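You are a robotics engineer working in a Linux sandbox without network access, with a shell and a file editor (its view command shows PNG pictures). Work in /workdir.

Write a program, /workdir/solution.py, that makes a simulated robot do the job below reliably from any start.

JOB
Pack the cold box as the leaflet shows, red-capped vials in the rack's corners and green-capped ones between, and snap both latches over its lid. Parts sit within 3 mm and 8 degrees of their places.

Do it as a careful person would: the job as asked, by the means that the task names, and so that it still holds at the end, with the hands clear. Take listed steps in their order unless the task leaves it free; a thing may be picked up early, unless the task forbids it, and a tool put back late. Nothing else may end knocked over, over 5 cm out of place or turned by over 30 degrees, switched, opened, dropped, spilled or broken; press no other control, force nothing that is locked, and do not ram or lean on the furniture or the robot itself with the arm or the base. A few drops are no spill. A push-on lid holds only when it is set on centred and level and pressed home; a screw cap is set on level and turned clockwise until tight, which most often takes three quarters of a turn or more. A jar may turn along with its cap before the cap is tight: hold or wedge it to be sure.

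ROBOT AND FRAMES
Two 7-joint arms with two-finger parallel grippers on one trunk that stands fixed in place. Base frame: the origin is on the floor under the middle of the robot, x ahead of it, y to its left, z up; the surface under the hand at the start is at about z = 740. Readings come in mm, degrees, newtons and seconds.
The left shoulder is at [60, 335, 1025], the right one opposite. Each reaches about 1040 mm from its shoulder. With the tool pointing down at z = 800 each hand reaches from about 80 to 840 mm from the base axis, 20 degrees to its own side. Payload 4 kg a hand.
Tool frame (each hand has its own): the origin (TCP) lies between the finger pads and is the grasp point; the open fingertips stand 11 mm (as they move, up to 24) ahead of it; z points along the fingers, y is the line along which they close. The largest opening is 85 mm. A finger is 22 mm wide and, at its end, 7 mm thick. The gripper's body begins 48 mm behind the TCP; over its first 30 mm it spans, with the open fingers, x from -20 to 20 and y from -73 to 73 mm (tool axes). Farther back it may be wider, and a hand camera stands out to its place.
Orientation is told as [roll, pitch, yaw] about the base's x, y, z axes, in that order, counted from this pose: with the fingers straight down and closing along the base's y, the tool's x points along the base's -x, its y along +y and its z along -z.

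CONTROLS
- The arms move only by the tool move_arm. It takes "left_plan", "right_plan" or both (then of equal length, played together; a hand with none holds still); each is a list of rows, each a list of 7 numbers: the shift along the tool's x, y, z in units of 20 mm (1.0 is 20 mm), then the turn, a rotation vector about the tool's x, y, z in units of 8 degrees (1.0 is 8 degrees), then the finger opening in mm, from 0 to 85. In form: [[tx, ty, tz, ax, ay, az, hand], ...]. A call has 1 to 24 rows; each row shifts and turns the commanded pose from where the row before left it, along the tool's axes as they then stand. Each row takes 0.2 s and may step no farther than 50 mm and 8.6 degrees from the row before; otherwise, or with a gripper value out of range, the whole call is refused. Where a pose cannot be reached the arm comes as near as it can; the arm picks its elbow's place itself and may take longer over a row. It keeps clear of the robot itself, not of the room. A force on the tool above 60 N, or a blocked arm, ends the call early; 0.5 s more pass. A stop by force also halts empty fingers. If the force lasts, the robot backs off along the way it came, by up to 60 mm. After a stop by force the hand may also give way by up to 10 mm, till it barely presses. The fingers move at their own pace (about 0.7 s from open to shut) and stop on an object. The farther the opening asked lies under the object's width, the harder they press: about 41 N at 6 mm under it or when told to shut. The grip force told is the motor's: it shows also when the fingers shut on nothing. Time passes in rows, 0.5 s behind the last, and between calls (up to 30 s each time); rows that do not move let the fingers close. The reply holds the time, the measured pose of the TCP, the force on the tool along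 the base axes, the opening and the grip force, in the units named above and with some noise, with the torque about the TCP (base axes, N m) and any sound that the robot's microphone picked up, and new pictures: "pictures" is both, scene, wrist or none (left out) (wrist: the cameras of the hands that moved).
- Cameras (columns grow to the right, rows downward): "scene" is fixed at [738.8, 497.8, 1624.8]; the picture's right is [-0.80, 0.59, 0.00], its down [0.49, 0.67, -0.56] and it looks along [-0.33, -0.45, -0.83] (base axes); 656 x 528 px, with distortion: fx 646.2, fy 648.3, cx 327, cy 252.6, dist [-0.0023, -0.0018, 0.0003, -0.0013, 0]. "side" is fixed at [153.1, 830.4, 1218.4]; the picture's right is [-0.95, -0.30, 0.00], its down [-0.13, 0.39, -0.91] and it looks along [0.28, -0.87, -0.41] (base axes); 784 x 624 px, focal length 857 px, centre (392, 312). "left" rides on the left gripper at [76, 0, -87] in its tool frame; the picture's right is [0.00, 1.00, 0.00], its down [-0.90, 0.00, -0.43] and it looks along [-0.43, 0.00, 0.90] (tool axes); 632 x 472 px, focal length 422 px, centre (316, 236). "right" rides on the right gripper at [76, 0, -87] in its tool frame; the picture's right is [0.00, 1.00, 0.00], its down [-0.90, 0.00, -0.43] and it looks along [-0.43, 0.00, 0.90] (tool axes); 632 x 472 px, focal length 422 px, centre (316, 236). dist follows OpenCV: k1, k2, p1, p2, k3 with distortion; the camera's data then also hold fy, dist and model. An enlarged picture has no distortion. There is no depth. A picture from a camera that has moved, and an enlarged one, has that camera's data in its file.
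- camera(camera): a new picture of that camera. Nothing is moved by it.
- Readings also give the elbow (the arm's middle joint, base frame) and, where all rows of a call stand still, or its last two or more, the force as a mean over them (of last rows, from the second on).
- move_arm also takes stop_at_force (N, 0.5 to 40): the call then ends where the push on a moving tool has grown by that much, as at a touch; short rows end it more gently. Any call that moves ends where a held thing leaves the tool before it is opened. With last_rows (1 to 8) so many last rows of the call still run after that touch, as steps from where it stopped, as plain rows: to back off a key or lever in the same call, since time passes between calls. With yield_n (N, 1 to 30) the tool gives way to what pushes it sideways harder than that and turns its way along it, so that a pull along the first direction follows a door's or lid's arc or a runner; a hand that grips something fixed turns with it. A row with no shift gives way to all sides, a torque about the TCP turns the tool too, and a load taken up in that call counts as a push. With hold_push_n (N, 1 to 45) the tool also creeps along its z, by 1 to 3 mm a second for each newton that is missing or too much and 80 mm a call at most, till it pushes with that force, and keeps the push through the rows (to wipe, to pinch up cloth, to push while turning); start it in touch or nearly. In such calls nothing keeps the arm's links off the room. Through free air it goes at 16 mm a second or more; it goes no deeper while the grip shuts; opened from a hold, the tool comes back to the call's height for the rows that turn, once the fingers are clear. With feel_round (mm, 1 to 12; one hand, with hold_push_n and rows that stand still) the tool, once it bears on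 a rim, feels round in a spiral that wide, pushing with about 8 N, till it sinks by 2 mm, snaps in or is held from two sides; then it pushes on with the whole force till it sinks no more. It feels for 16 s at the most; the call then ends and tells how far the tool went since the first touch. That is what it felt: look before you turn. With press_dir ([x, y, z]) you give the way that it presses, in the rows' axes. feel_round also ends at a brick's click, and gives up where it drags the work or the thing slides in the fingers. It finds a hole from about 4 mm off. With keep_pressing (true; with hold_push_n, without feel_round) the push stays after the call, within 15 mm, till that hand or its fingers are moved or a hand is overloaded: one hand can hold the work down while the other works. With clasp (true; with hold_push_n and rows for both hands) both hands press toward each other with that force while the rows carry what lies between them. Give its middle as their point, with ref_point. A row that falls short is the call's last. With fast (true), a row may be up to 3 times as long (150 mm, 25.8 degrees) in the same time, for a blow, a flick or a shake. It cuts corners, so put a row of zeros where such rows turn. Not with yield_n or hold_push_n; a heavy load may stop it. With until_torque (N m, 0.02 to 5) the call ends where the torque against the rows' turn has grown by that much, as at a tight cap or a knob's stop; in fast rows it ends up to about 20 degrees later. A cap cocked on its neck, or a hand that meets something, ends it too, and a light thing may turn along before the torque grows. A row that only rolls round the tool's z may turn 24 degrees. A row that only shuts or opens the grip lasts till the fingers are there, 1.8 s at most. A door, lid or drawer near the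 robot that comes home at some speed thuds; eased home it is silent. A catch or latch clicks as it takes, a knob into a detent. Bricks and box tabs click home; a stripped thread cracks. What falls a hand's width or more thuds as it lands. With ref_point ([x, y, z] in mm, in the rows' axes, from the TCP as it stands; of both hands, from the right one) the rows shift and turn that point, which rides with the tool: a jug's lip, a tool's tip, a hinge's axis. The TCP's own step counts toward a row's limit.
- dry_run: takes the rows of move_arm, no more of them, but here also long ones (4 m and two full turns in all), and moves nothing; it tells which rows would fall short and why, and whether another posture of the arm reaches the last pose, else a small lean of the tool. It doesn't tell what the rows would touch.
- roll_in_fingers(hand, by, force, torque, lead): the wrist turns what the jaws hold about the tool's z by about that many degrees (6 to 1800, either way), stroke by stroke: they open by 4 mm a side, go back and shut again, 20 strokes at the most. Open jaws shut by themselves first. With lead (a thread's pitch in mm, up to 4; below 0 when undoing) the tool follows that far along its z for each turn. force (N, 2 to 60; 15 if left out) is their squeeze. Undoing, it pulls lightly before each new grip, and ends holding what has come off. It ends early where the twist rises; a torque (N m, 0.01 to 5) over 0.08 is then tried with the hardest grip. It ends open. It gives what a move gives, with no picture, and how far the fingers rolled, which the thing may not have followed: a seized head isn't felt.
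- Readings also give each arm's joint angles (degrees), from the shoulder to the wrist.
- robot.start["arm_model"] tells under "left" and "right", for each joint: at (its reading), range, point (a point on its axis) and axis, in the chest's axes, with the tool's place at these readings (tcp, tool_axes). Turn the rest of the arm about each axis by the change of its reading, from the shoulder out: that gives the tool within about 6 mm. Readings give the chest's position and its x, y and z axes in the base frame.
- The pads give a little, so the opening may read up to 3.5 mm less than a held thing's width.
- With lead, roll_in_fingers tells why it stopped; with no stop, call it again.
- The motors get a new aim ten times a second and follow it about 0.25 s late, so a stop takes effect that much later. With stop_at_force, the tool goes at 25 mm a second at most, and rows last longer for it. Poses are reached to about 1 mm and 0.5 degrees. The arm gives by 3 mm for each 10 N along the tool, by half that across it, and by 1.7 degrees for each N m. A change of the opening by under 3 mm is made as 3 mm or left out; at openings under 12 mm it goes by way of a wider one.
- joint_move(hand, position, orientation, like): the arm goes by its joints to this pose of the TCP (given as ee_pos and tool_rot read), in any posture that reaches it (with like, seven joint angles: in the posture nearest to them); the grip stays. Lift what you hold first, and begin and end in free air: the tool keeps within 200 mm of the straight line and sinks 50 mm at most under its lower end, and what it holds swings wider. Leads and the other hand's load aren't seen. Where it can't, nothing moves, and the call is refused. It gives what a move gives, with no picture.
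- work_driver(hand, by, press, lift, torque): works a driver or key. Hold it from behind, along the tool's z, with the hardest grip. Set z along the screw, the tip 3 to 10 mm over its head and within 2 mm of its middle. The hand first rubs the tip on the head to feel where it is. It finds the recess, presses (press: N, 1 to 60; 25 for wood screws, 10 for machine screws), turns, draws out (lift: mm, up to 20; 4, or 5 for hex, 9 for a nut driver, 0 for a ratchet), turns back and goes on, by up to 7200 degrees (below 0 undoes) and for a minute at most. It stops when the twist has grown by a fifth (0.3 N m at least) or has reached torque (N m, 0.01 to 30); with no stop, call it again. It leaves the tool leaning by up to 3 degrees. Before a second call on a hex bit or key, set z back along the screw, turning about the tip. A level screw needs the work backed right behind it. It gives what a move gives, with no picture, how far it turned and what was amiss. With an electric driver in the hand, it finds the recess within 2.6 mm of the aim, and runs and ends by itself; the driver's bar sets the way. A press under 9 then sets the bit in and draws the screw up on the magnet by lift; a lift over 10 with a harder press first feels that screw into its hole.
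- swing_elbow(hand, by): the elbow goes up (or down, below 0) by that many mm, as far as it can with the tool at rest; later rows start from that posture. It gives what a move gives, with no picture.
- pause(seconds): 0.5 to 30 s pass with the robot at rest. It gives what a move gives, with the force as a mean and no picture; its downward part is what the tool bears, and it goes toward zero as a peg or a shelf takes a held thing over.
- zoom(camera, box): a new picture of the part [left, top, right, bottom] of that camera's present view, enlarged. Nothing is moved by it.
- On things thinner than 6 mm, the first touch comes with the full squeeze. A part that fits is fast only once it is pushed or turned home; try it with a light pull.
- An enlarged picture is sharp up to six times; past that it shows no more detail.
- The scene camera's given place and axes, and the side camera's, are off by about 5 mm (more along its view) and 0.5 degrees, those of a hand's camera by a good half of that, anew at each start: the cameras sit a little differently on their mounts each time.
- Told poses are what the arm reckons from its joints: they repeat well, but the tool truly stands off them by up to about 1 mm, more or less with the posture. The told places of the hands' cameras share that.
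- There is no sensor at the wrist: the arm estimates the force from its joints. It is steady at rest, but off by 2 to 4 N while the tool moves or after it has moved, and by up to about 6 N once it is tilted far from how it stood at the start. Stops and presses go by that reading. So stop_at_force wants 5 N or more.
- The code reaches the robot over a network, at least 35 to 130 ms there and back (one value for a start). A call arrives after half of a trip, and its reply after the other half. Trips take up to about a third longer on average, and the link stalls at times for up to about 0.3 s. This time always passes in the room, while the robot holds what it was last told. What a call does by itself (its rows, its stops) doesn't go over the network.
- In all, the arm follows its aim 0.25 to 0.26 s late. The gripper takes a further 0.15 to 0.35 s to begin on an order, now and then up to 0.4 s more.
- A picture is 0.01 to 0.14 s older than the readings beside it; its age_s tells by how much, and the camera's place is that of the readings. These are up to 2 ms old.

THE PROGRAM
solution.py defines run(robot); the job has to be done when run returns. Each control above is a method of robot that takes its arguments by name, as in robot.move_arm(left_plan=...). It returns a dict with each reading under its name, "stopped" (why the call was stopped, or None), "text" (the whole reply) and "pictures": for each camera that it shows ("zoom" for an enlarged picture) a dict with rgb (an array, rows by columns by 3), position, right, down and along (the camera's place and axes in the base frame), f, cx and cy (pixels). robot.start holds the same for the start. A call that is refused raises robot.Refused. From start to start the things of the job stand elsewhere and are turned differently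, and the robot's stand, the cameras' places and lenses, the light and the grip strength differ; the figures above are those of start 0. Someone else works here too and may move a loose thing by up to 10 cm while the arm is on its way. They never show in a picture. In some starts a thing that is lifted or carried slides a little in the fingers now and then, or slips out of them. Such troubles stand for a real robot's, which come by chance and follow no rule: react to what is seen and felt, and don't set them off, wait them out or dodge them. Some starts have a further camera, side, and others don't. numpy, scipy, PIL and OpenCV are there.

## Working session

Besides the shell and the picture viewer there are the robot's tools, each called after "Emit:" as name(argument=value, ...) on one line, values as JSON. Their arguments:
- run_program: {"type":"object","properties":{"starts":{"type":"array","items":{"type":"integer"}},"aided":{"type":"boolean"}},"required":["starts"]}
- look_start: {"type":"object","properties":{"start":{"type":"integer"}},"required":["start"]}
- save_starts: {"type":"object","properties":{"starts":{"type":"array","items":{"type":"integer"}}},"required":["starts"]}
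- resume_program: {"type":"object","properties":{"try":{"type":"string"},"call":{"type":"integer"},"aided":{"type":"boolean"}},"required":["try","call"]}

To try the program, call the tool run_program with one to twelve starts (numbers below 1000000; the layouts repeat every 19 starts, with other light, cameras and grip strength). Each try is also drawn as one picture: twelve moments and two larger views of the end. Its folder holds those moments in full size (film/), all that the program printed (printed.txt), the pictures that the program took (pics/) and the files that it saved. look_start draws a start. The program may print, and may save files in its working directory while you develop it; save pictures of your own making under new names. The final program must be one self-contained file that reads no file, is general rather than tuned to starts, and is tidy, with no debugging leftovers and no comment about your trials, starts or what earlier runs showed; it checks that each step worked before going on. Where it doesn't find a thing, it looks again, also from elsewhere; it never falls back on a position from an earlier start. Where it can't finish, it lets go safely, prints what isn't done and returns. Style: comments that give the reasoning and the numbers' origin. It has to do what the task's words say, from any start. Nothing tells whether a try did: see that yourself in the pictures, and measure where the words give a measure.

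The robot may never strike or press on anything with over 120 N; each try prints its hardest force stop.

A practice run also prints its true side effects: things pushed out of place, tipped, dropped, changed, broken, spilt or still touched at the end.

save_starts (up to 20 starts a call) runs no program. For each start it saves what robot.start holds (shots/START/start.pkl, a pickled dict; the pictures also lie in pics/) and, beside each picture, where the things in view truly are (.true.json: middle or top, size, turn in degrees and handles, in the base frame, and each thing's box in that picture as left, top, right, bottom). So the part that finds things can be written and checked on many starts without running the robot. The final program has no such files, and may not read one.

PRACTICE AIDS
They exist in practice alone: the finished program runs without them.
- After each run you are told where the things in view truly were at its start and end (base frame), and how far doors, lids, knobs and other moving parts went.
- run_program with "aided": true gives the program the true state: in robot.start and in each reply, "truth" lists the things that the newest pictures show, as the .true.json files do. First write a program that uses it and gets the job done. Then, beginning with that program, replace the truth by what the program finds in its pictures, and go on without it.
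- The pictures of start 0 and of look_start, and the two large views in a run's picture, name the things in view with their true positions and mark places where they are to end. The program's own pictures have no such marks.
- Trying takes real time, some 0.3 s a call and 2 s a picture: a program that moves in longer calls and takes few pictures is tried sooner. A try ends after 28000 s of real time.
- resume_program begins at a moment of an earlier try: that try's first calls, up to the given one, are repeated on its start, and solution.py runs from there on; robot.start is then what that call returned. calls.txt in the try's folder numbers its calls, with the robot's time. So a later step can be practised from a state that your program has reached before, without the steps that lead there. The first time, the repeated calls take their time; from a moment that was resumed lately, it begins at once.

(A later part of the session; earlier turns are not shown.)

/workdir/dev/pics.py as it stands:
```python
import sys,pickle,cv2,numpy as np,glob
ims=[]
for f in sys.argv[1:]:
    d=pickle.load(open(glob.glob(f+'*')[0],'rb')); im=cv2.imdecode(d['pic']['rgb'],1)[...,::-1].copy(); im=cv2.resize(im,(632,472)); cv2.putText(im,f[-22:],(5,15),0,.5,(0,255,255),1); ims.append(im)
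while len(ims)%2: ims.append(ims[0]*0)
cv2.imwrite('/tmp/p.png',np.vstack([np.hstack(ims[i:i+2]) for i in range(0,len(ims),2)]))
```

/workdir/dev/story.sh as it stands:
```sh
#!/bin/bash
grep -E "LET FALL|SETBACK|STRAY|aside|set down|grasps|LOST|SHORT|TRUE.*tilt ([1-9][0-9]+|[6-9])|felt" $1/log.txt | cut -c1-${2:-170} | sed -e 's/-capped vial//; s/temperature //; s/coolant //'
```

View /tmp/p.png

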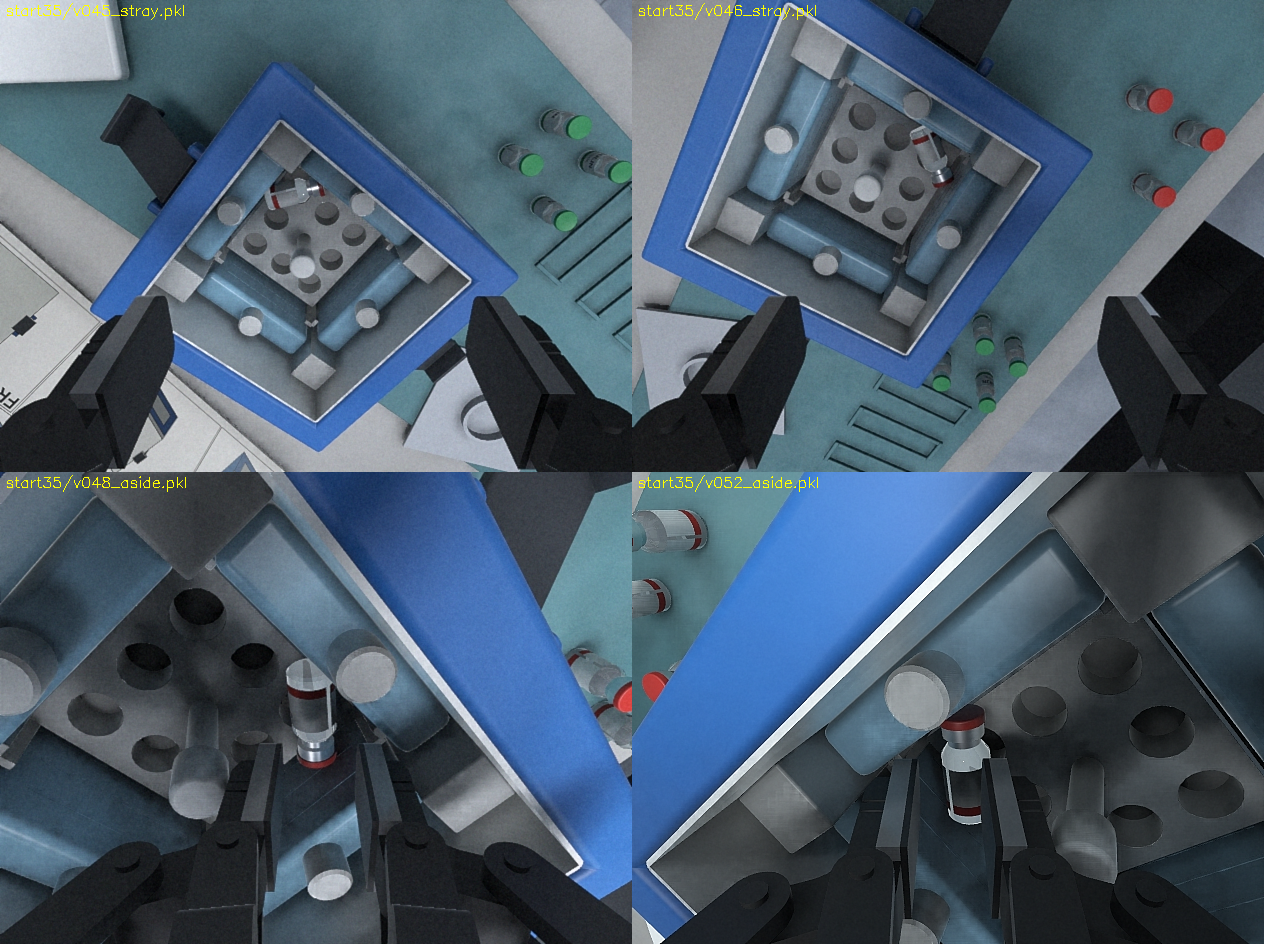

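Emit:
run_program(starts=[41,42,43,44,45,46,47,48,49,50,51,52])

```text
start 41: the program ran to its end; ended at 1267 s after 700 calls; force stops 0; side effects: none; picture: runs/025_start41/film.png
truly, at the start (base frame, mm): blue cold box middle [538.0, 8.0, 805.0], turned -90.0 degrees; coolant pack middle [399.0, 347.0, 782.0], turned 0.0 degrees; coolant pack middle [399.0, 294.0, 782.0], turned 0.0 degrees; coolant pack middle [399.0, 241.0, 782.0], turned 0.0 degrees; coolant pack middle [400.0, 188.0, 782.0], turned 0.0 degrees; white vial rack middle [380.0, 7.0, 780.0], turned -90.0 degrees; red-capped vial middle [411.0, -78.0, 767.0], turned -140.0 degrees; green-capped vial middle [410.0, 92.0, 767.0], turned -140.0 degrees; red-capped vial middle [411.0, -123.0, 767.0], turned -100.0 degrees; green-capped vial middle [410.0, 137.0, 767.0], turned -100.0 degrees; green-capped vial middle [365.0, 92.0, 767.0], turned -60.0 degrees; red-capped vial middle [366.0, -78.0, 767.0], turned -60.0 degrees; green-capped vial middle [365.0, 137.0, 767.0], turned -20.0 degrees; red-capped vial middle [366.0, -123.0, 767.0], turned -20.0 degrees; grey inner cover middle [565.0, 285.0, 754.0], turned -155.0 degrees; yellow temperature logger middle [358.0, -249.0, 756.0], turned 144.0 degrees
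truly, at the end (base frame, mm): blue cold box middle [538.0, 8.0, 805.0], turned -90.0 degrees; coolant pack middle [538.0, -46.0, 798.0], turned 0.0 degrees; coolant pack middle [484.0, 8.0, 798.0], turned -90.0 degrees; coolant pack middle [591.0, 8.0, 798.0], turned 90.0 degrees; coolant pack middle [538.0, 62.0, 798.0], turned -179.0 degrees; white vial rack middle [539.0, 7.0, 796.0], turned -90.0 degrees; red-capped vial middle [564.0, 33.0, 787.0], turned -80.0 degrees; green-capped vial middle [564.0, 8.0, 787.0], turned -98.0 degrees; red-capped vial middle [513.0, 32.0, 787.0], turned -87.0 degrees; green-capped vial middle [538.0, 32.0, 787.0], turned 35.0 degrees; green-capped vial middle [514.0, 7.0, 787.0], turned -152.0 degrees; red-capped vial middle [514.0, -18.0, 787.0], turned -106.0 degrees; green-capped vial middle [539.0, -18.0, 787.0], turned -20.0 degrees; red-capped vial middle [564.0, -18.0, 787.0], turned -155.0 degrees; grey inner cover middle [538.0, 8.0, 841.0], turned -180.0 degrees; yellow temperature logger middle [537.0, 9.0, 847.0], turned -49.0 degrees
Setback: the temperature logger left the fingers
Setback: the temperature logger left the fingers

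start 42: the program ran to its end; ended at 713 s after 458 calls; force stops 0; side effects: none; picture: runs/025_start42/film.png
truly, at the start (base frame, mm): blue cold box middle [483.0, 64.0, 805.0], turned -93.0 degrees; coolant pack middle [367.0, 412.0, 782.0], turned -3.0 degrees; coolant pack middle [364.0, 359.0, 782.0], turned -3.0 degrees; coolant pack middle [361.0, 306.0, 782.0], turned -3.0 degrees; coolant pack middle [358.0, 253.0, 782.0], turned -3.0 degrees; white vial rack middle [326.0, 74.0, 780.0], turned -93.0 degrees; red-capped vial middle [352.0, -13.0, 767.0], turned -143.0 degrees; green-capped vial middle [362.0, 157.0, 767.0], turned -143.0 degrees; red-capped vial middle [336.0, -57.0, 767.0], turned 98.0 degrees; green-capped vial middle [365.0, 202.0, 767.0], turned -103.0 degrees; green-capped vial middle [317.0, 159.0, 767.0], turned -63.0 degrees; red-capped vial middle [291.0, 10.0, 767.0], turned 129.0 degrees; green-capped vial middle [320.0, 204.0, 767.0], turned -23.0 degrees; red-capped vial middle [304.0, -55.0, 767.0], turned -23.0 degrees; grey inner cover middle [537.0, 380.0, 754.0], turned -79.0 degrees; yellow temperature logger middle [300.0, -199.0, 756.0], turned -89.0 degrees
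truly, at the end (base frame, mm): blue cold box middle [483.0, 64.0, 805.0], turned -93.0 degrees; coolant pack middle [480.0, 10.0, 798.0], turned -5.0 degrees; coolant pack middle [430.0, 67.0, 798.0], turned -93.0 degrees; coolant pack middle [537.0, 61.0, 798.0], turned 87.0 degrees; coolant pack middle [487.0, 117.0, 798.0], turned 176.0 degrees; white vial rack middle [484.0, 65.0, 796.0], turned -93.0 degrees; red-capped vial middle [511.0, 88.0, 787.0], turned -175.0 degrees; green-capped vial middle [509.0, 64.0, 787.0], turned -102.0 degrees; red-capped vial middle [460.0, 92.0, 787.0], turned 51.0 degrees; green-capped vial middle [486.0, 90.0, 787.0], turned 27.0 degrees; green-capped vial middle [459.0, 66.0, 787.0], turned -157.0 degrees; red-capped vial middle [458.0, 41.0, 787.0], turned 81.0 degrees; green-capped vial middle [483.0, 40.0, 787.0], turned -29.0 degrees; red-capped vial middle [508.0, 38.0, 787.0], turned -163.0 degrees; grey inner cover middle [483.0, 64.0, 841.0], turned -94.0 degrees; yellow temperature logger middle [483.0, 65.0, 847.0], turned -89.0 degrees

start 43: the program ran to its end; ended at 716 s after 431 calls; force stops 0; side effects: none; picture: runs/025_start43/film.png
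truly, at the start (base frame, mm): blue cold box middle [528.0, 30.0, 805.0], turned -89.0 degrees; coolant pack middle [387.0, 368.0, 782.0], turned 1.0 degrees; coolant pack middle [388.0, 315.0, 782.0], turned 1.0 degrees; coolant pack middle [389.0, 262.0, 782.0], turned 1.0 degrees; coolant pack middle [389.0, 209.0, 782.0], turned 1.0 degrees; white vial rack middle [380.0, 18.0, 780.0], turned 5.0 degrees; red-capped vial middle [402.0, -57.0, 767.0], turned -139.0 degrees; green-capped vial middle [400.0, 113.0, 767.0], turned -139.0 degrees; red-capped vial middle [402.0, -102.0, 767.0], turned -99.0 degrees; green-capped vial middle [400.0, 158.0, 767.0], turned -99.0 degrees; green-capped vial middle [366.0, 119.0, 767.0], turned 86.0 degrees; red-capped vial middle [357.0, -57.0, 767.0], turned -59.0 degrees; green-capped vial middle [355.0, 158.0, 767.0], turned -19.0 degrees; red-capped vial middle [357.0, -102.0, 767.0], turned -19.0 degrees; grey inner cover middle [571.0, 363.0, 754.0], turned 107.0 degrees; yellow temperature logger middle [361.0, -251.0, 756.0], turned -62.0 degrees
truly, at the end (base frame, mm): blue cold box middle [528.0, 30.0, 805.0], turned -89.0 degrees; coolant pack middle [529.0, -25.0, 798.0], turned 1.0 degrees; coolant pack middle [475.0, 29.0, 798.0], turned -90.0 degrees; coolant pack middle [582.0, 29.0, 798.0], turned 91.0 degrees; coolant pack middle [528.0, 83.0, 798.0], turned -180.0 degrees; white vial rack middle [529.0, 29.0, 796.0], turned 91.0 degrees; red-capped vial middle [554.0, 55.0, 787.0], turned -78.0 degrees; green-capped vial middle [554.0, 29.0, 787.0], turned -137.0 degrees; red-capped vial middle [503.0, 54.0, 787.0], turned -83.0 degrees; green-capped vial middle [529.0, 53.0, 787.0], turned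 113.0 degrees; green-capped vial middle [504.0, 29.0, 787.0], turned -7.0 degrees; red-capped vial middle [504.0, 3.0, 787.0], turned -105.0 degrees; green-capped vial middle [529.0, 4.0, 787.0], turned -20.0 degrees; red-capped vial middle [554.0, 4.0, 787.0], turned -156.0 degrees; grey inner cover middle [528.0, 29.0, 841.0], turned 91.0 degrees; yellow temperature logger middle [528.0, 30.0, 847.0], turned -62.0 degrees

start 44: the program ran to its end; ended at 681 s after 433 calls; force stops 0; side effects: none; picture: runs/025_start44/film.png
truly, at the start (base frame, mm): blue cold box middle [582.0, 30.0, 805.0], turned -90.0 degrees; coolant pack middle [445.0, 370.0, 782.0], turned 0.0 degrees; coolant pack middle [445.0, 317.0, 782.0], turned 0.0 degrees; coolant pack middle [445.0, 264.0, 782.0], turned 0.0 degrees; coolant pack middle [445.0, 211.0, 782.0], turned 0.0 degrees; white vial rack middle [424.0, 30.0, 780.0], turned -90.0 degrees; red-capped vial middle [455.0, -55.0, 767.0], turned -140.0 degrees; green-capped vial middle [455.0, 115.0, 767.0], turned -140.0 degrees; red-capped vial middle [455.0, -100.0, 767.0], turned -100.0 degrees; green-capped vial middle [455.0, 160.0, 767.0], turned -100.0 degrees; green-capped vial middle [410.0, 115.0, 767.0], turned -60.0 degrees; red-capped vial middle [410.0, -55.0, 767.0], turned -60.0 degrees; green-capped vial middle [416.0, 178.0, 767.0], turned -163.0 degrees; red-capped vial middle [397.0, -97.0, 767.0], turned 114.0 degrees; grey inner cover middle [628.0, 262.0, 754.0], turned 164.0 degrees; yellow temperature logger middle [419.0, -158.0, 756.0], turned 30.0 degrees
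truly, at the end (base frame, mm): blue cold box middle [582.0, 30.0, 805.0], turned -90.0 degrees; coolant pack middle [582.0, -23.0, 798.0], turned 0.0 degrees; coolant pack middle [528.0, 30.0, 798.0], turned -90.0 degrees; coolant pack middle [635.0, 30.0, 798.0], turned 90.0 degrees; coolant pack middle [583.0, 84.0, 798.0], turned -180.0 degrees; white vial rack middle [582.0, 30.0, 796.0], turned -90.0 degrees; red-capped vial middle [607.0, 55.0, 787.0], turned -78.0 degrees; green-capped vial middle [607.0, 30.0, 787.0], turned -98.0 degrees; red-capped vial middle [557.0, 55.0, 787.0], turned -54.0 degrees; green-capped vial middle [582.0, 55.0, 787.0], turned 48.0 degrees; green-capped vial middle [557.0, 30.0, 787.0], turned -152.0 degrees; red-capped vial middle [557.0, 5.0, 787.0], turned -106.0 degrees; green-capped vial middle [583.0, 5.0, 787.0], turned -164.0 degrees; red-capped vial middle [608.0, 4.0, 787.0], turned -18.0 degrees; grey inner cover middle [582.0, 30.0, 841.0], turned -180.0 degrees; yellow temperature logger middle [582.0, 30.0, 847.0], turned 30.0 degrees

start 45: the program ran to its end; ended at 701 s after 413 calls; force stops 0; side effects: none; picture: runs/025_start45/film.png
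truly, at the start (base frame, mm): blue cold box middle [482.0, -120.0, 805.0], turned -90.0 degrees; coolant pack middle [345.0, 220.0, 782.0], turned 0.0 degrees; coolant pack middle [345.0, 167.0, 782.0], turned 0.0 degrees; coolant pack middle [345.0, 114.0, 782.0], turned 0.0 degrees; coolant pack middle [345.0, 61.0, 782.0], turned 0.0 degrees; white vial rack middle [324.0, -120.0, 780.0], turned -90.0 degrees; red-capped vial middle [364.0, -215.0, 767.0], turned -33.0 degrees; green-capped vial middle [374.0, -34.0, 767.0], turned -53.0 degrees; red-capped vial middle [355.0, -250.0, 767.0], turned -100.0 degrees; green-capped vial middle [355.0, 10.0, 767.0], turned -100.0 degrees; green-capped vial middle [310.0, -35.0, 767.0], turned -60.0 degrees; red-capped vial middle [319.0, -199.0, 767.0], turned -6.0 degrees; green-capped vial middle [310.0, 10.0, 767.0], turned -20.0 degrees; red-capped vial middle [310.0, -250.0, 767.0], turned -20.0 degrees; grey inner cover middle [481.0, 73.0, 754.0], turned -70.0 degrees; yellow temperature logger middle [299.0, -411.0, 756.0], turned -110.0 degrees
truly, at the end (base frame, mm): blue cold box middle [482.0, -120.0, 805.0], turned -90.0 degrees; coolant pack middle [482.0, -174.0, 798.0], turned 0.0 degrees; coolant pack middle [428.0, -120.0, 798.0], turned -90.0 degrees; coolant pack middle [535.0, -120.0, 798.0], turned 90.0 degrees; coolant pack middle [482.0, -66.0, 798.0], turned -180.0 degrees; white vial rack middle [482.0, -120.0, 796.0], turned -90.0 degrees; red-capped vial middle [507.0, -95.0, 787.0], turned -64.0 degrees; green-capped vial middle [507.0, -120.0, 787.0], turned -39.0 degrees; red-capped vial middle [457.0, -145.0, 787.0], turned 157.0 degrees; green-capped vial middle [481.0,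 -94.0, 787.0], turned 35.0 degrees; green-capped vial middle [457.0, -120.0, 787.0], turned -152.0 degrees; red-capped vial middle [457.0, -94.0, 787.0], turned -142.0 degrees; green-capped vial middle [482.0, -145.0, 787.0], turned -21.0 degrees; red-capped vial middle [507.0, -145.0, 787.0], turned -155.0 degrees; grey inner cover middle [482.0, -120.0, 841.0], turned -90.0 degrees; yellow temperature logger middle [482.0, -119.0, 847.0], turned -65.0 degrees

start 46: the program ran to its end; ended at 742 s after 479 calls; force stops 0; side effects: none; picture: runs/025_start46/film.png
truly, at the start (base frame, mm): blue cold box middle [482.0, -20.0, 805.0], turned -90.0 degrees; coolant pack middle [345.0, 320.0, 782.0], turned 0.0 degrees; coolant pack middle [345.0, 267.0, 782.0], turned 0.0 degrees; coolant pack middle [345.0, 214.0, 782.0], turned 0.0 degrees; coolant pack middle [345.0, 161.0, 782.0], turned 0.0 degrees; white vial rack middle [324.0, -20.0, 780.0], turned -90.0 degrees; red-capped vial middle [355.0, -105.0, 767.0], turned -140.0 degrees; green-capped vial middle [355.0, 65.0, 767.0], turned -140.0 degrees; red-capped vial middle [355.0, -150.0, 767.0], turned -100.0 degrees; green-capped vial middle [355.0, 110.0, 767.0], turned -100.0 degrees; green-capped vial middle [304.0, 77.0, 767.0], turned -127.0 degrees; red-capped vial middle [310.0, -105.0, 767.0], turned -60.0 degrees; green-capped vial middle [310.0, 110.0, 767.0], turned -20.0 degrees; red-capped vial middle [310.0, -150.0, 767.0], turned -20.0 degrees; grey inner cover middle [507.0, 264.0, 754.0], turned 139.0 degrees; yellow temperature logger middle [287.0, -231.0, 756.0], turned -71.0 degrees
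truly, at the end (base frame, mm): blue cold box middle [482.0, -20.0, 805.0], turned -90.0 degrees; coolant pack middle [482.0, -73.0, 798.0], turned 0.0 degrees; coolant pack middle [429.0, -20.0, 798.0], turned -90.0 degrees; coolant pack middle [536.0, -20.0, 798.0], turned 90.0 degrees; coolant pack middle [483.0, 33.0, 798.0], turned 180.0 degrees; white vial rack middle [482.0, -19.0, 796.0], turned -90.0 degrees; red-capped vial middle [507.0, 7.0, 787.0], turned -78.0 degrees; green-capped vial middle [507.0, -19.0, 787.0], turned -80.0 degrees; red-capped vial middle [457.0, 5.0, 787.0], turned -88.0 degrees; green-capped vial middle [483.0, 5.0, 787.0], turned 34.0 degrees; green-capped vial middle [457.0, -19.0, 787.0], turned 142.0 degrees; red-capped vial middle [457.0, -44.0, 787.0], turned -107.0 degrees; green-capped vial middle [482.0, -44.0, 787.0], turned -21.0 degrees; red-capped vial middle [508.0, -44.0, 787.0], turned -155.0 degrees; grey inner cover middle [482.0, -20.0, 841.0], turned 180.0 degrees; yellow temperature logger middle [481.0, -20.0, 847.0], turned -71.0 degrees

start 47: the program ran to its end; ended at 721 s after 454 calls; force stops 0; side effects: none; picture: runs/025_start47/film.png
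truly, at the start (base frame, mm): blue cold box middle [480.0, -73.0, 805.0], turned -89.0 degrees; coolant pack middle [339.0, 266.0, 782.0], turned 1.0 degrees; coolant pack middle [340.0, 213.0, 782.0], turned 1.0 degrees; coolant pack middle [340.0, 160.0, 782.0], turned 1.0 degrees; coolant pack middle [341.0, 107.0, 782.0], turned 1.0 degrees; white vial rack middle [322.0, -74.0, 780.0], turned -89.0 degrees; red-capped vial middle [354.0, -159.0, 767.0], turned -139.0 degrees; green-capped vial middle [352.0, 11.0, 767.0], turned -139.0 degrees; red-capped vial middle [355.0, -204.0, 767.0], turned -99.0 degrees; green-capped vial middle [351.0, 56.0, 767.0], turned -99.0 degrees; green-capped vial middle [295.0, -4.0, 767.0], turned -88.0 degrees; red-capped vial middle [294.0, -163.0, 767.0], turned -160.0 degrees; green-capped vial middle [297.0, 68.0, 767.0], turned 113.0 degrees; red-capped vial middle [310.0, -205.0, 767.0], turned -19.0 degrees; grey inner cover middle [517.0, 137.0, 754.0], turned -18.0 degrees; yellow temperature logger middle [346.0, -355.0, 756.0], turned -105.0 degrees
truly, at the end (base frame, mm): blue cold box middle [480.0, -73.0, 805.0], turned -89.0 degrees; coolant pack middle [481.0, -126.0, 798.0], turned 1.0 degrees; coolant pack middle [427.0, -73.0, 798.0], turned -89.0 degrees; coolant pack middle [534.0, -72.0, 798.0], turned 91.0 degrees; coolant pack middle [479.0, -19.0, 798.0], turned -179.0 degrees; white vial rack middle [481.0, -72.0, 796.0], turned -89.0 degrees; red-capped vial middle [504.0, -47.0, 787.0], turned -167.0 degrees; green-capped vial middle [506.0, -71.0, 787.0], turned -80.0 degrees; red-capped vial middle [455.0, -47.0, 787.0], turned -86.0 degrees; green-capped vial middle [480.0, -47.0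, 787.0], turned 81.0 degrees; green-capped vial middle [455.0, -72.0, 787.0], turned -176.0 degrees; red-capped vial middle [456.0, -98.0, 787.0], turned 156.0 degrees; green-capped vial middle [481.0, -96.0, 787.0], turned 116.0 degrees; red-capped vial middle [506.0, -97.0, 787.0], turned -155.0 degrees; grey inner cover middle [481.0, -72.0, 841.0], turned 1.0 degrees; white cold box lid middle [480.0, -73.0, 880.0], turned -89.0 degrees

start 48: the program ran to its end; ended at 714 s after 458 calls; force stops 0; side effects: none; picture: runs/025_start48/film.png
truly, at the start (base frame, mm): blue cold box middle [622.0, 8.0, 805.0], turned -88.0 degrees; coolant pack middle [474.0, 344.0, 782.0], turned 2.0 degrees; coolant pack middle [476.0, 291.0, 782.0], turned 2.0 degrees; coolant pack middle [477.0, 238.0, 782.0], turned 2.0 degrees; coolant pack middle [479.0, 185.0, 782.0], turned 2.0 degrees; white vial rack middle [464.0, 3.0, 780.0], turned -88.0 degrees; red-capped vial middle [498.0, -81.0, 767.0], turned -138.0 degrees; green-capped vial middle [489.0, 79.0, 767.0], turned -47.0 degrees; red-capped vial middle [491.0, -141.0, 767.0], turned 8.0 degrees; green-capped vial middle [491.0, 134.0, 767.0], turned -98.0 degrees; green-capped vial middle [447.0, 88.0, 767.0], turned -58.0 degrees; red-capped vial middle [453.0, -82.0, 767.0], turned -58.0 degrees; green-capped vial middle [446.0, 133.0, 767.0], turned -18.0 degrees; red-capped vial middle [455.0, -127.0, 767.0], turned -18.0 degrees; grey inner cover middle [657.0, 322.0, 754.0], turned 20.0 degrees; yellow temperature logger middle [477.0, -283.0, 756.0], turned 174.0 degrees
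truly, at the end (base frame, mm): blue cold box middle [622.0, 8.0, 805.0], turned -88.0 degrees; coolant pack middle [623.0, -45.0, 798.0], turned 3.0 degrees; coolant pack middle [568.0, 7.0, 798.0], turned -88.0 degrees; coolant pack middle [675.0, 10.0, 798.0], turned 92.0 degrees; coolant pack middle [621.0, 62.0, 798.0], turned -178.0 degrees; white vial rack middle [621.0, 8.0, 796.0], turned -88.0 degrees; red-capped vial middle [646.0, 34.0, 787.0], turned -123.0 degrees; green-capped vial middle [646.0, 10.0, 787.0], turned -1.0 degrees; red-capped vial middle [597.0, -18.0, 787.0], turned -96.0 degrees; green-capped vial middle [620.0, 33.0, 787.0], turned 117.0 degrees; green-capped vial middle [596.0, 7.0, 787.0], turned -150.0 degrees; red-capped vial middle [595.0, 33.0, 787.0], turned -13.0 degrees; green-capped vial middle [622.0, -16.0, 787.0], turned -16.0 degrees; red-capped vial middle [647.0, -16.0, 787.0], turned -153.0 degrees; grey inner cover middle [623.0, 8.0, 841.0], turned 2.0 degrees; yellow temperature logger middle [623.0, 9.0, 847.0], turned 129.0 degrees

start 49: the program ran to its end; ended at 726 s after 433 calls; force stops 0; side effects: none; picture: runs/025_start49/film.png
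truly, at the start (base frame, mm): blue cold box middle [539.0, 24.0, 805.0], turned -93.0 degrees; coolant pack middle [421.0, 371.0, 782.0], turned -3.0 degrees; coolant pack middle [418.0, 318.0, 782.0], turned -3.0 degrees; coolant pack middle [415.0, 265.0, 782.0], turned -3.0 degrees; coolant pack middle [412.0, 212.0, 782.0], turned -3.0 degrees; white vial rack middle [381.0, 33.0, 780.0], turned -93.0 degrees; red-capped vial middle [408.0, -54.0, 767.0], turned -143.0 degrees; green-capped vial middle [417.0, 116.0, 767.0], turned -143.0 degrees; red-capped vial middle [405.0, -99.0, 767.0], turned -103.0 degrees; green-capped vial middle [419.0, 161.0, 767.0], turned -103.0 degrees; green-capped vial middle [372.0, 118.0, 767.0], turned -63.0 degrees; red-capped vial middle [363.0, -51.0, 767.0], turned -63.0 degrees; green-capped vial middle [374.0, 163.0, 767.0], turned -23.0 degrees; red-capped vial middle [339.0, -113.0, 767.0], turned 123.0 degrees; grey inner cover middle [587.0, 296.0, 754.0], turned 172.0 degrees; yellow temperature logger middle [362.0, -239.0, 756.0], turned 157.0 degrees
truly, at the end (base frame, mm): blue cold box middle [539.0, 24.0, 805.0], turned -93.0 degrees; coolant pack middle [537.0, -30.0, 798.0], turned -3.0 degrees; coolant pack middle [486.0, 26.0, 798.0], turned -93.0 degrees; coolant pack middle [593.0, 21.0, 798.0], turned 87.0 degrees; coolant pack middle [543.0, 78.0, 798.0], turned 177.0 degrees; white vial rack middle [538.0, 25.0, 796.0], turned -93.0 degrees; red-capped vial middle [565.0, 48.0, 787.0], turned -72.0 degrees; green-capped vial middle [563.0, 23.0, 787.0], turned -174.0 degrees; red-capped vial middle [514.0, 51.0, 787.0], turned -59.0 degrees; green-capped vial middle [540.0, 50.0, 787.0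], turned 26.0 degrees; green-capped vial middle [513.0, 26.0, 787.0], turned -156.0 degrees; red-capped vial middle [511.0, 1.0, 787.0], turned -111.0 degrees; green-capped vial middle [537.0, 0.0, 787.0], turned -29.0 degrees; red-capped vial middle [561.0, -2.0, 787.0], turned -17.0 degrees; grey inner cover middle [540.0, 24.0, 841.0], turned 177.0 degrees; yellow temperature logger middle [540.0, 25.0, 847.0], turned 157.0 degrees

start 50: the program ran to its end; ended at 734 s after 463 calls; force stops 0; side effects: none; picture: runs/025_start50/film.png
truly, at the start (base frame, mm): blue cold box middle [529.0, 83.0, 805.0], turned -88.0 degrees; coolant pack middle [378.0, 417.0, 782.0], turned 2.0 degrees; coolant pack middle [381.0, 364.0, 782.0], turned 2.0 degrees; coolant pack middle [383.0, 311.0, 782.0], turned 2.0 degrees; coolant pack middle [385.0, 258.0, 782.0], turned 2.0 degrees; white vial rack middle [371.0, 77.0, 780.0], turned -88.0 degrees; red-capped vial middle [406.0, -7.0, 767.0], turned -138.0 degrees; green-capped vial middle [399.0, 163.0, 767.0], turned -138.0 degrees; red-capped vial middle [408.0, -52.0, 767.0], turned -98.0 degrees; green-capped vial middle [397.0, 208.0, 767.0], turned -98.0 degrees; green-capped vial middle [341.0, 169.0, 767.0], turned 90.0 degrees; red-capped vial middle [361.0, -9.0, 767.0], turned -58.0 degrees; green-capped vial middle [352.0, 206.0, 767.0], turned -18.0 degrees; red-capped vial middle [363.0, -54.0, 767.0], turned -18.0 degrees; grey inner cover middle [582.0, 393.0, 754.0], turned -19.0 degrees; yellow temperature logger middle [375.0, -176.0, 756.0], turned 168.0 degrees
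truly, at the end (base frame, mm): blue cold box middle [529.0, 83.0, 805.0], turned -88.0 degrees; coolant pack middle [531.0, 30.0, 798.0], turned 2.0 degrees; coolant pack middle [476.0, 81.0, 798.0], turned -88.0 degrees; coolant pack middle [583.0, 86.0, 798.0], turned 92.0 degrees; coolant pack middle [527.0, 136.0, 798.0], turned -178.0 degrees; white vial rack middle [529.0, 84.0, 796.0], turned -88.0 degrees; red-capped vial middle [552.0, 111.0, 787.0], turned -73.0 degrees; green-capped vial middle [554.0, 85.0, 787.0], turned -77.0 degrees; red-capped vial middle [502.0, 108.0, 787.0], turned -82.0 degrees; green-capped vial middle [528.0, 109.0, 787.0], turned 118.0 degrees; green-capped vial middle [503.0, 83.0, 787.0], turned 3.0 degrees; red-capped vial middle [504.0, 58.0, 787.0], turned -103.0 degrees; green-capped vial middle [529.0, 59.0, 787.0], turned -16.0 degrees; red-capped vial middle [555.0, 60.0, 787.0], turned -149.0 degrees; grey inner cover middle [530.0, 84.0, 841.0], turned 2.0 degrees; yellow temperature logger middle [530.0, 84.0, 847.0], turned 168.0 degrees

start 51: the program ran to its end; ended at 724 s after 443 calls; force stops 0; side effects: none; picture: runs/025_start51/film.png
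truly, at the start (base frame, mm): blue cold box middle [482.0, -20.0, 805.0], turned -90.0 degrees; coolant pack middle [345.0, 320.0, 782.0], turned 0.0 degrees; coolant pack middle [345.0, 267.0, 782.0], turned 0.0 degrees; coolant pack middle [345.0, 214.0, 782.0], turned 0.0 degrees; coolant pack middle [345.0, 161.0, 782.0], turned 0.0 degrees; white vial rack middle [324.0, -20.0, 780.0], turned -90.0 degrees; red-capped vial middle [355.0, -105.0, 767.0], turned -140.0 degrees; green-capped vial middle [366.0, 54.0, 767.0], turned 131.0 degrees; red-capped vial middle [355.0, -150.0, 767.0], turned -100.0 degrees; green-capped vial middle [369.0, 120.0, 767.0], turned 106.0 degrees; green-capped vial middle [310.0, 65.0, 767.0], turned -60.0 degrees; red-capped vial middle [310.0, -105.0, 767.0], turned -60.0 degrees; green-capped vial middle [310.0, 110.0, 767.0], turned -20.0 degrees; red-capped vial middle [310.0, -150.0, 767.0], turned -20.0 degrees; grey inner cover middle [488.0, 259.0, 754.0], turned -28.0 degrees; yellow temperature logger middle [295.0, -216.0, 756.0], turned 43.0 degrees
truly, at the end (base frame, mm): blue cold box middle [482.0, -20.0, 805.0], turned -90.0 degrees; coolant pack middle [482.0, -74.0, 798.0], turned 0.0 degrees; coolant pack middle [428.0, -20.0, 798.0], turned -90.0 degrees; coolant pack middle [535.0, -21.0, 798.0], turned 90.0 degrees; coolant pack middle [482.0, 33.0, 798.0], turned 180.0 degrees; white vial rack middle [482.0, -20.0, 796.0], turned -90.0 degrees; red-capped vial middle [508.0, 5.0, 787.0], turned -79.0 degrees; green-capped vial middle [507.0, -19.0, 787.0], turned 116.0 degrees; red-capped vial middle [457.0, 6.0, 787.0], turned -88.0 degrees; green-capped vial middle [482.0, 6.0, 787.0], turned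 -75.0 degrees; green-capped vial middle [457.0, -20.0, 787.0], turned -152.0 degrees; red-capped vial middle [457.0, -45.0, 787.0], turned -107.0 degrees; green-capped vial middle [482.0, -44.0, 787.0], turned -22.0 degrees; red-capped vial middle [508.0, -45.0, 787.0], turned -156.0 degrees; grey inner cover middle [482.0, -20.0, 841.0], turned 0.0 degrees; yellow temperature logger middle [482.0, -19.0, 847.0], turned 43.0 degrees

start 52: the program ran to its end; ended at 789 s after 468 calls; force stops 0; side effects: none; picture: runs/025_start52/film.png
truly, at the start (base frame, mm): blue cold box middle [432.0, 30.0, 805.0], turned -90.0 degrees; coolant pack middle [295.0, 370.0, 782.0], turned 0.0 degrees; coolant pack middle [295.0, 317.0, 782.0], turned 0.0 degrees; coolant pack middle [295.0, 264.0, 782.0], turned 0.0 degrees; coolant pack middle [295.0, 211.0, 782.0], turned 0.0 degrees; white vial rack middle [274.0, 30.0, 780.0], turned -90.0 degrees; red-capped vial middle [305.0, -55.0, 767.0], turned -140.0 degrees; green-capped vial middle [321.0, 104.0, 767.0], turned -145.0 degrees; red-capped vial middle [305.0, -100.0, 767.0], turned -100.0 degrees; green-capped vial middle [320.0, 178.0, 767.0], turned -148.0 degrees; green-capped vial middle [260.0, 115.0, 767.0], turned -60.0 degrees; red-capped vial middle [260.0, -55.0, 767.0], turned -60.0 degrees; green-capped vial middle [269.0, 172.0, 767.0], turned 116.0 degrees; red-capped vial middle [267.0, -117.0, 767.0], turned 18.0 degrees; grey inner cover middle [446.0, 368.0, 754.0], turned -166.0 degrees; yellow temperature logger middle [268.0, -230.0, 756.0], turned 145.0 degrees
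truly, at the end (base frame, mm): blue cold box middle [432.0, 30.0, 805.0], turned -90.0 degrees; coolant pack middle [432.0, -24.0, 798.0], turned 0.0 degrees; coolant pack middle [486.0, 30.0, 798.0], turned 90.0 degrees; coolant pack middle [433.0, 84.0, 798.0], turned -180.0 degrees; white vial rack middle [431.0, 30.0, 796.0], turned -90.0 degrees; red-capped vial middle [457.0, 55.0, 787.0], turned -80.0 degrees; green-capped vial middle [456.0, 30.0, 787.0], turned -145.0 degrees; red-capped vial middle [406.0, 56.0, 787.0], turned 1.0 degrees; green-capped vial middle [432.0, 55.0, 787.0], turned 27.0 degrees; green-capped vial middle [406.0, 30.0, 787.0], turned -151.0 degrees; red-capped vial middle [406.0, 5.0, 787.0], turned -107.0 degrees; green-capped vial middle [431.0, 5.0, 787.0], turned -63.0 degrees; red-capped vial middle [456.0, 5.0, 787.0], turned 63.0 degrees; grey inner cover middle [432.0, 31.0, 841.0], turned 180.0 degrees; yellow temperature logger middle [432.0, 30.0, 847.0], turned 168.0 degrees; white cold box lid middle [432.0, 30.0, 880.0], turned -90.0 degrees
```

```bash
cd /workdir; for d in runs/025_*; do echo $d $(grep -c "latch .*click" $d/log.txt) $(grep -c " placed " $d/log.txt) $(grep -c STRAY $d/log.txt) $(grep -c felt $d/log.txt) $(grep -c "_blocked" <(ls $d)); done; dev/story.sh runs/025_start41 150 | grep -v grasps;  ls runs/025_start52 | grep -v -E "^v|^fit"; ls runs/025_start52/film runs/025_start52/pics | head -24 | tr '\n' ' '; python3 dev/pics.py $(ls runs/025_start47/*placed.pkl | tail -2) $(ls runs/025_start52/*placed.pkl | sed -n 13p) $(ls runs/025_start52/*latched.pkl | tail -1)
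```

```text
runs/025_start41 2 16 6 0 1
runs/025_start42 2 16 0 0 1
runs/025_start43 2 16 0 0 1
runs/025_start44 2 16 0 0 0
runs/025_start45 2 16 0 0 0
runs/025_start46 2 16 0 0 0
runs/025_start47 2 16 0 0 0
runs/025_start48 2 16 0 0 0
runs/025_start49 2 16 0 0 0
runs/025_start50 2 16 0 0 0
runs/025_start51 2 16 0 0 0
runs/025_start52 2 16 1 0 0
[397 611s] SETBACK the logger left the fingers [ 359.  -248.4  894.5] [-180.1 -255.5  148.3]
[450 697s] STRAY logger right [-231.  -255.5    0.4] 170
[451 697s] aside logger w 46 open 54 up [0.5 0.9 0. ] lean 30 to [-170.   -18.1   23. ] 50
[466 740s] set down [ 1.2  2.3 -0.3  0.1 -0.1  0. ] [-1.1  0.7  4.7]
[477 766s] STRAY logger right [-170.9  -15.9   22.2] 90
[478 766s] aside logger w 16 open 24 up [1. 0. 0.] lean 0 to [-170.    -8.1   23. ] 10
[494 815s] set down [ 1.4 -0.  -0.3 -0.4 -0.2  0.2] [-1.  -0.9  1.7]
[505 836s] STRAY logger left [-167.    -1.3   22. ] 90
[506 836s] aside logger w 46 open 56 up [0. 0. 1.] lean 42 to [-180.    0.    0.] 48
[520 892s] set down [ 0.   1.3 -0.5 -0.1  0.2  0.3] [ 0.4  0.  -1.5]
[532 914s] STRAY logger right [-179.3    3.     8.6] 176
[533 914s] aside logger w 46 open 58 up [0. 1. 0.] lean 45 to [-170.   -11.9   23. ] 50
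[545 952s] SETBACK the logger left the fingers [351.4   5.8 903. ] [-186.5   -1.4  156.7]
[568 998s] STRAY logger left [-178.5    2.     8.3] 179
[569 998s] aside logger w 46 open 55 up [-0.9 -0.5  0. ] lean 40 to [-170.    18.1   23. ] 50
[587 1049s] set down [-0.3  0.1 -0.   0.4  0.2 -0. ] [0.6 0.1 0.9]
[598 1071s] STRAY logger right [-175.5   11.2   21.4] 89
[599 1071s] aside logger w 46 open 55 up [0. 0. 1.] lean 42 to [-170.   -0.    0.] 47
[619 1122s] set down [-1.  -0.5  0.5 -0.1  0.   0.1] [-0.9  0.3  0.3]
calls.txt
film
film.png
joints.txt
log.txt
pics
printed.txt
solution.py
runs/025_start52/film: 00_0s.png 01_35s.png 02_63s.png 03_98s.png 04_142s.png 05_198s.png 06_249s.png 07_352s.png 08_486s.png 09_632s.png 10_701s.png 11_789s.png  runs/025_start52/pics: 000_left.json 000_left.png 000_right.json 000_right.png 000_scene.json 000_scene.png 000_side.json 000_side.png 006_scene.json 
```

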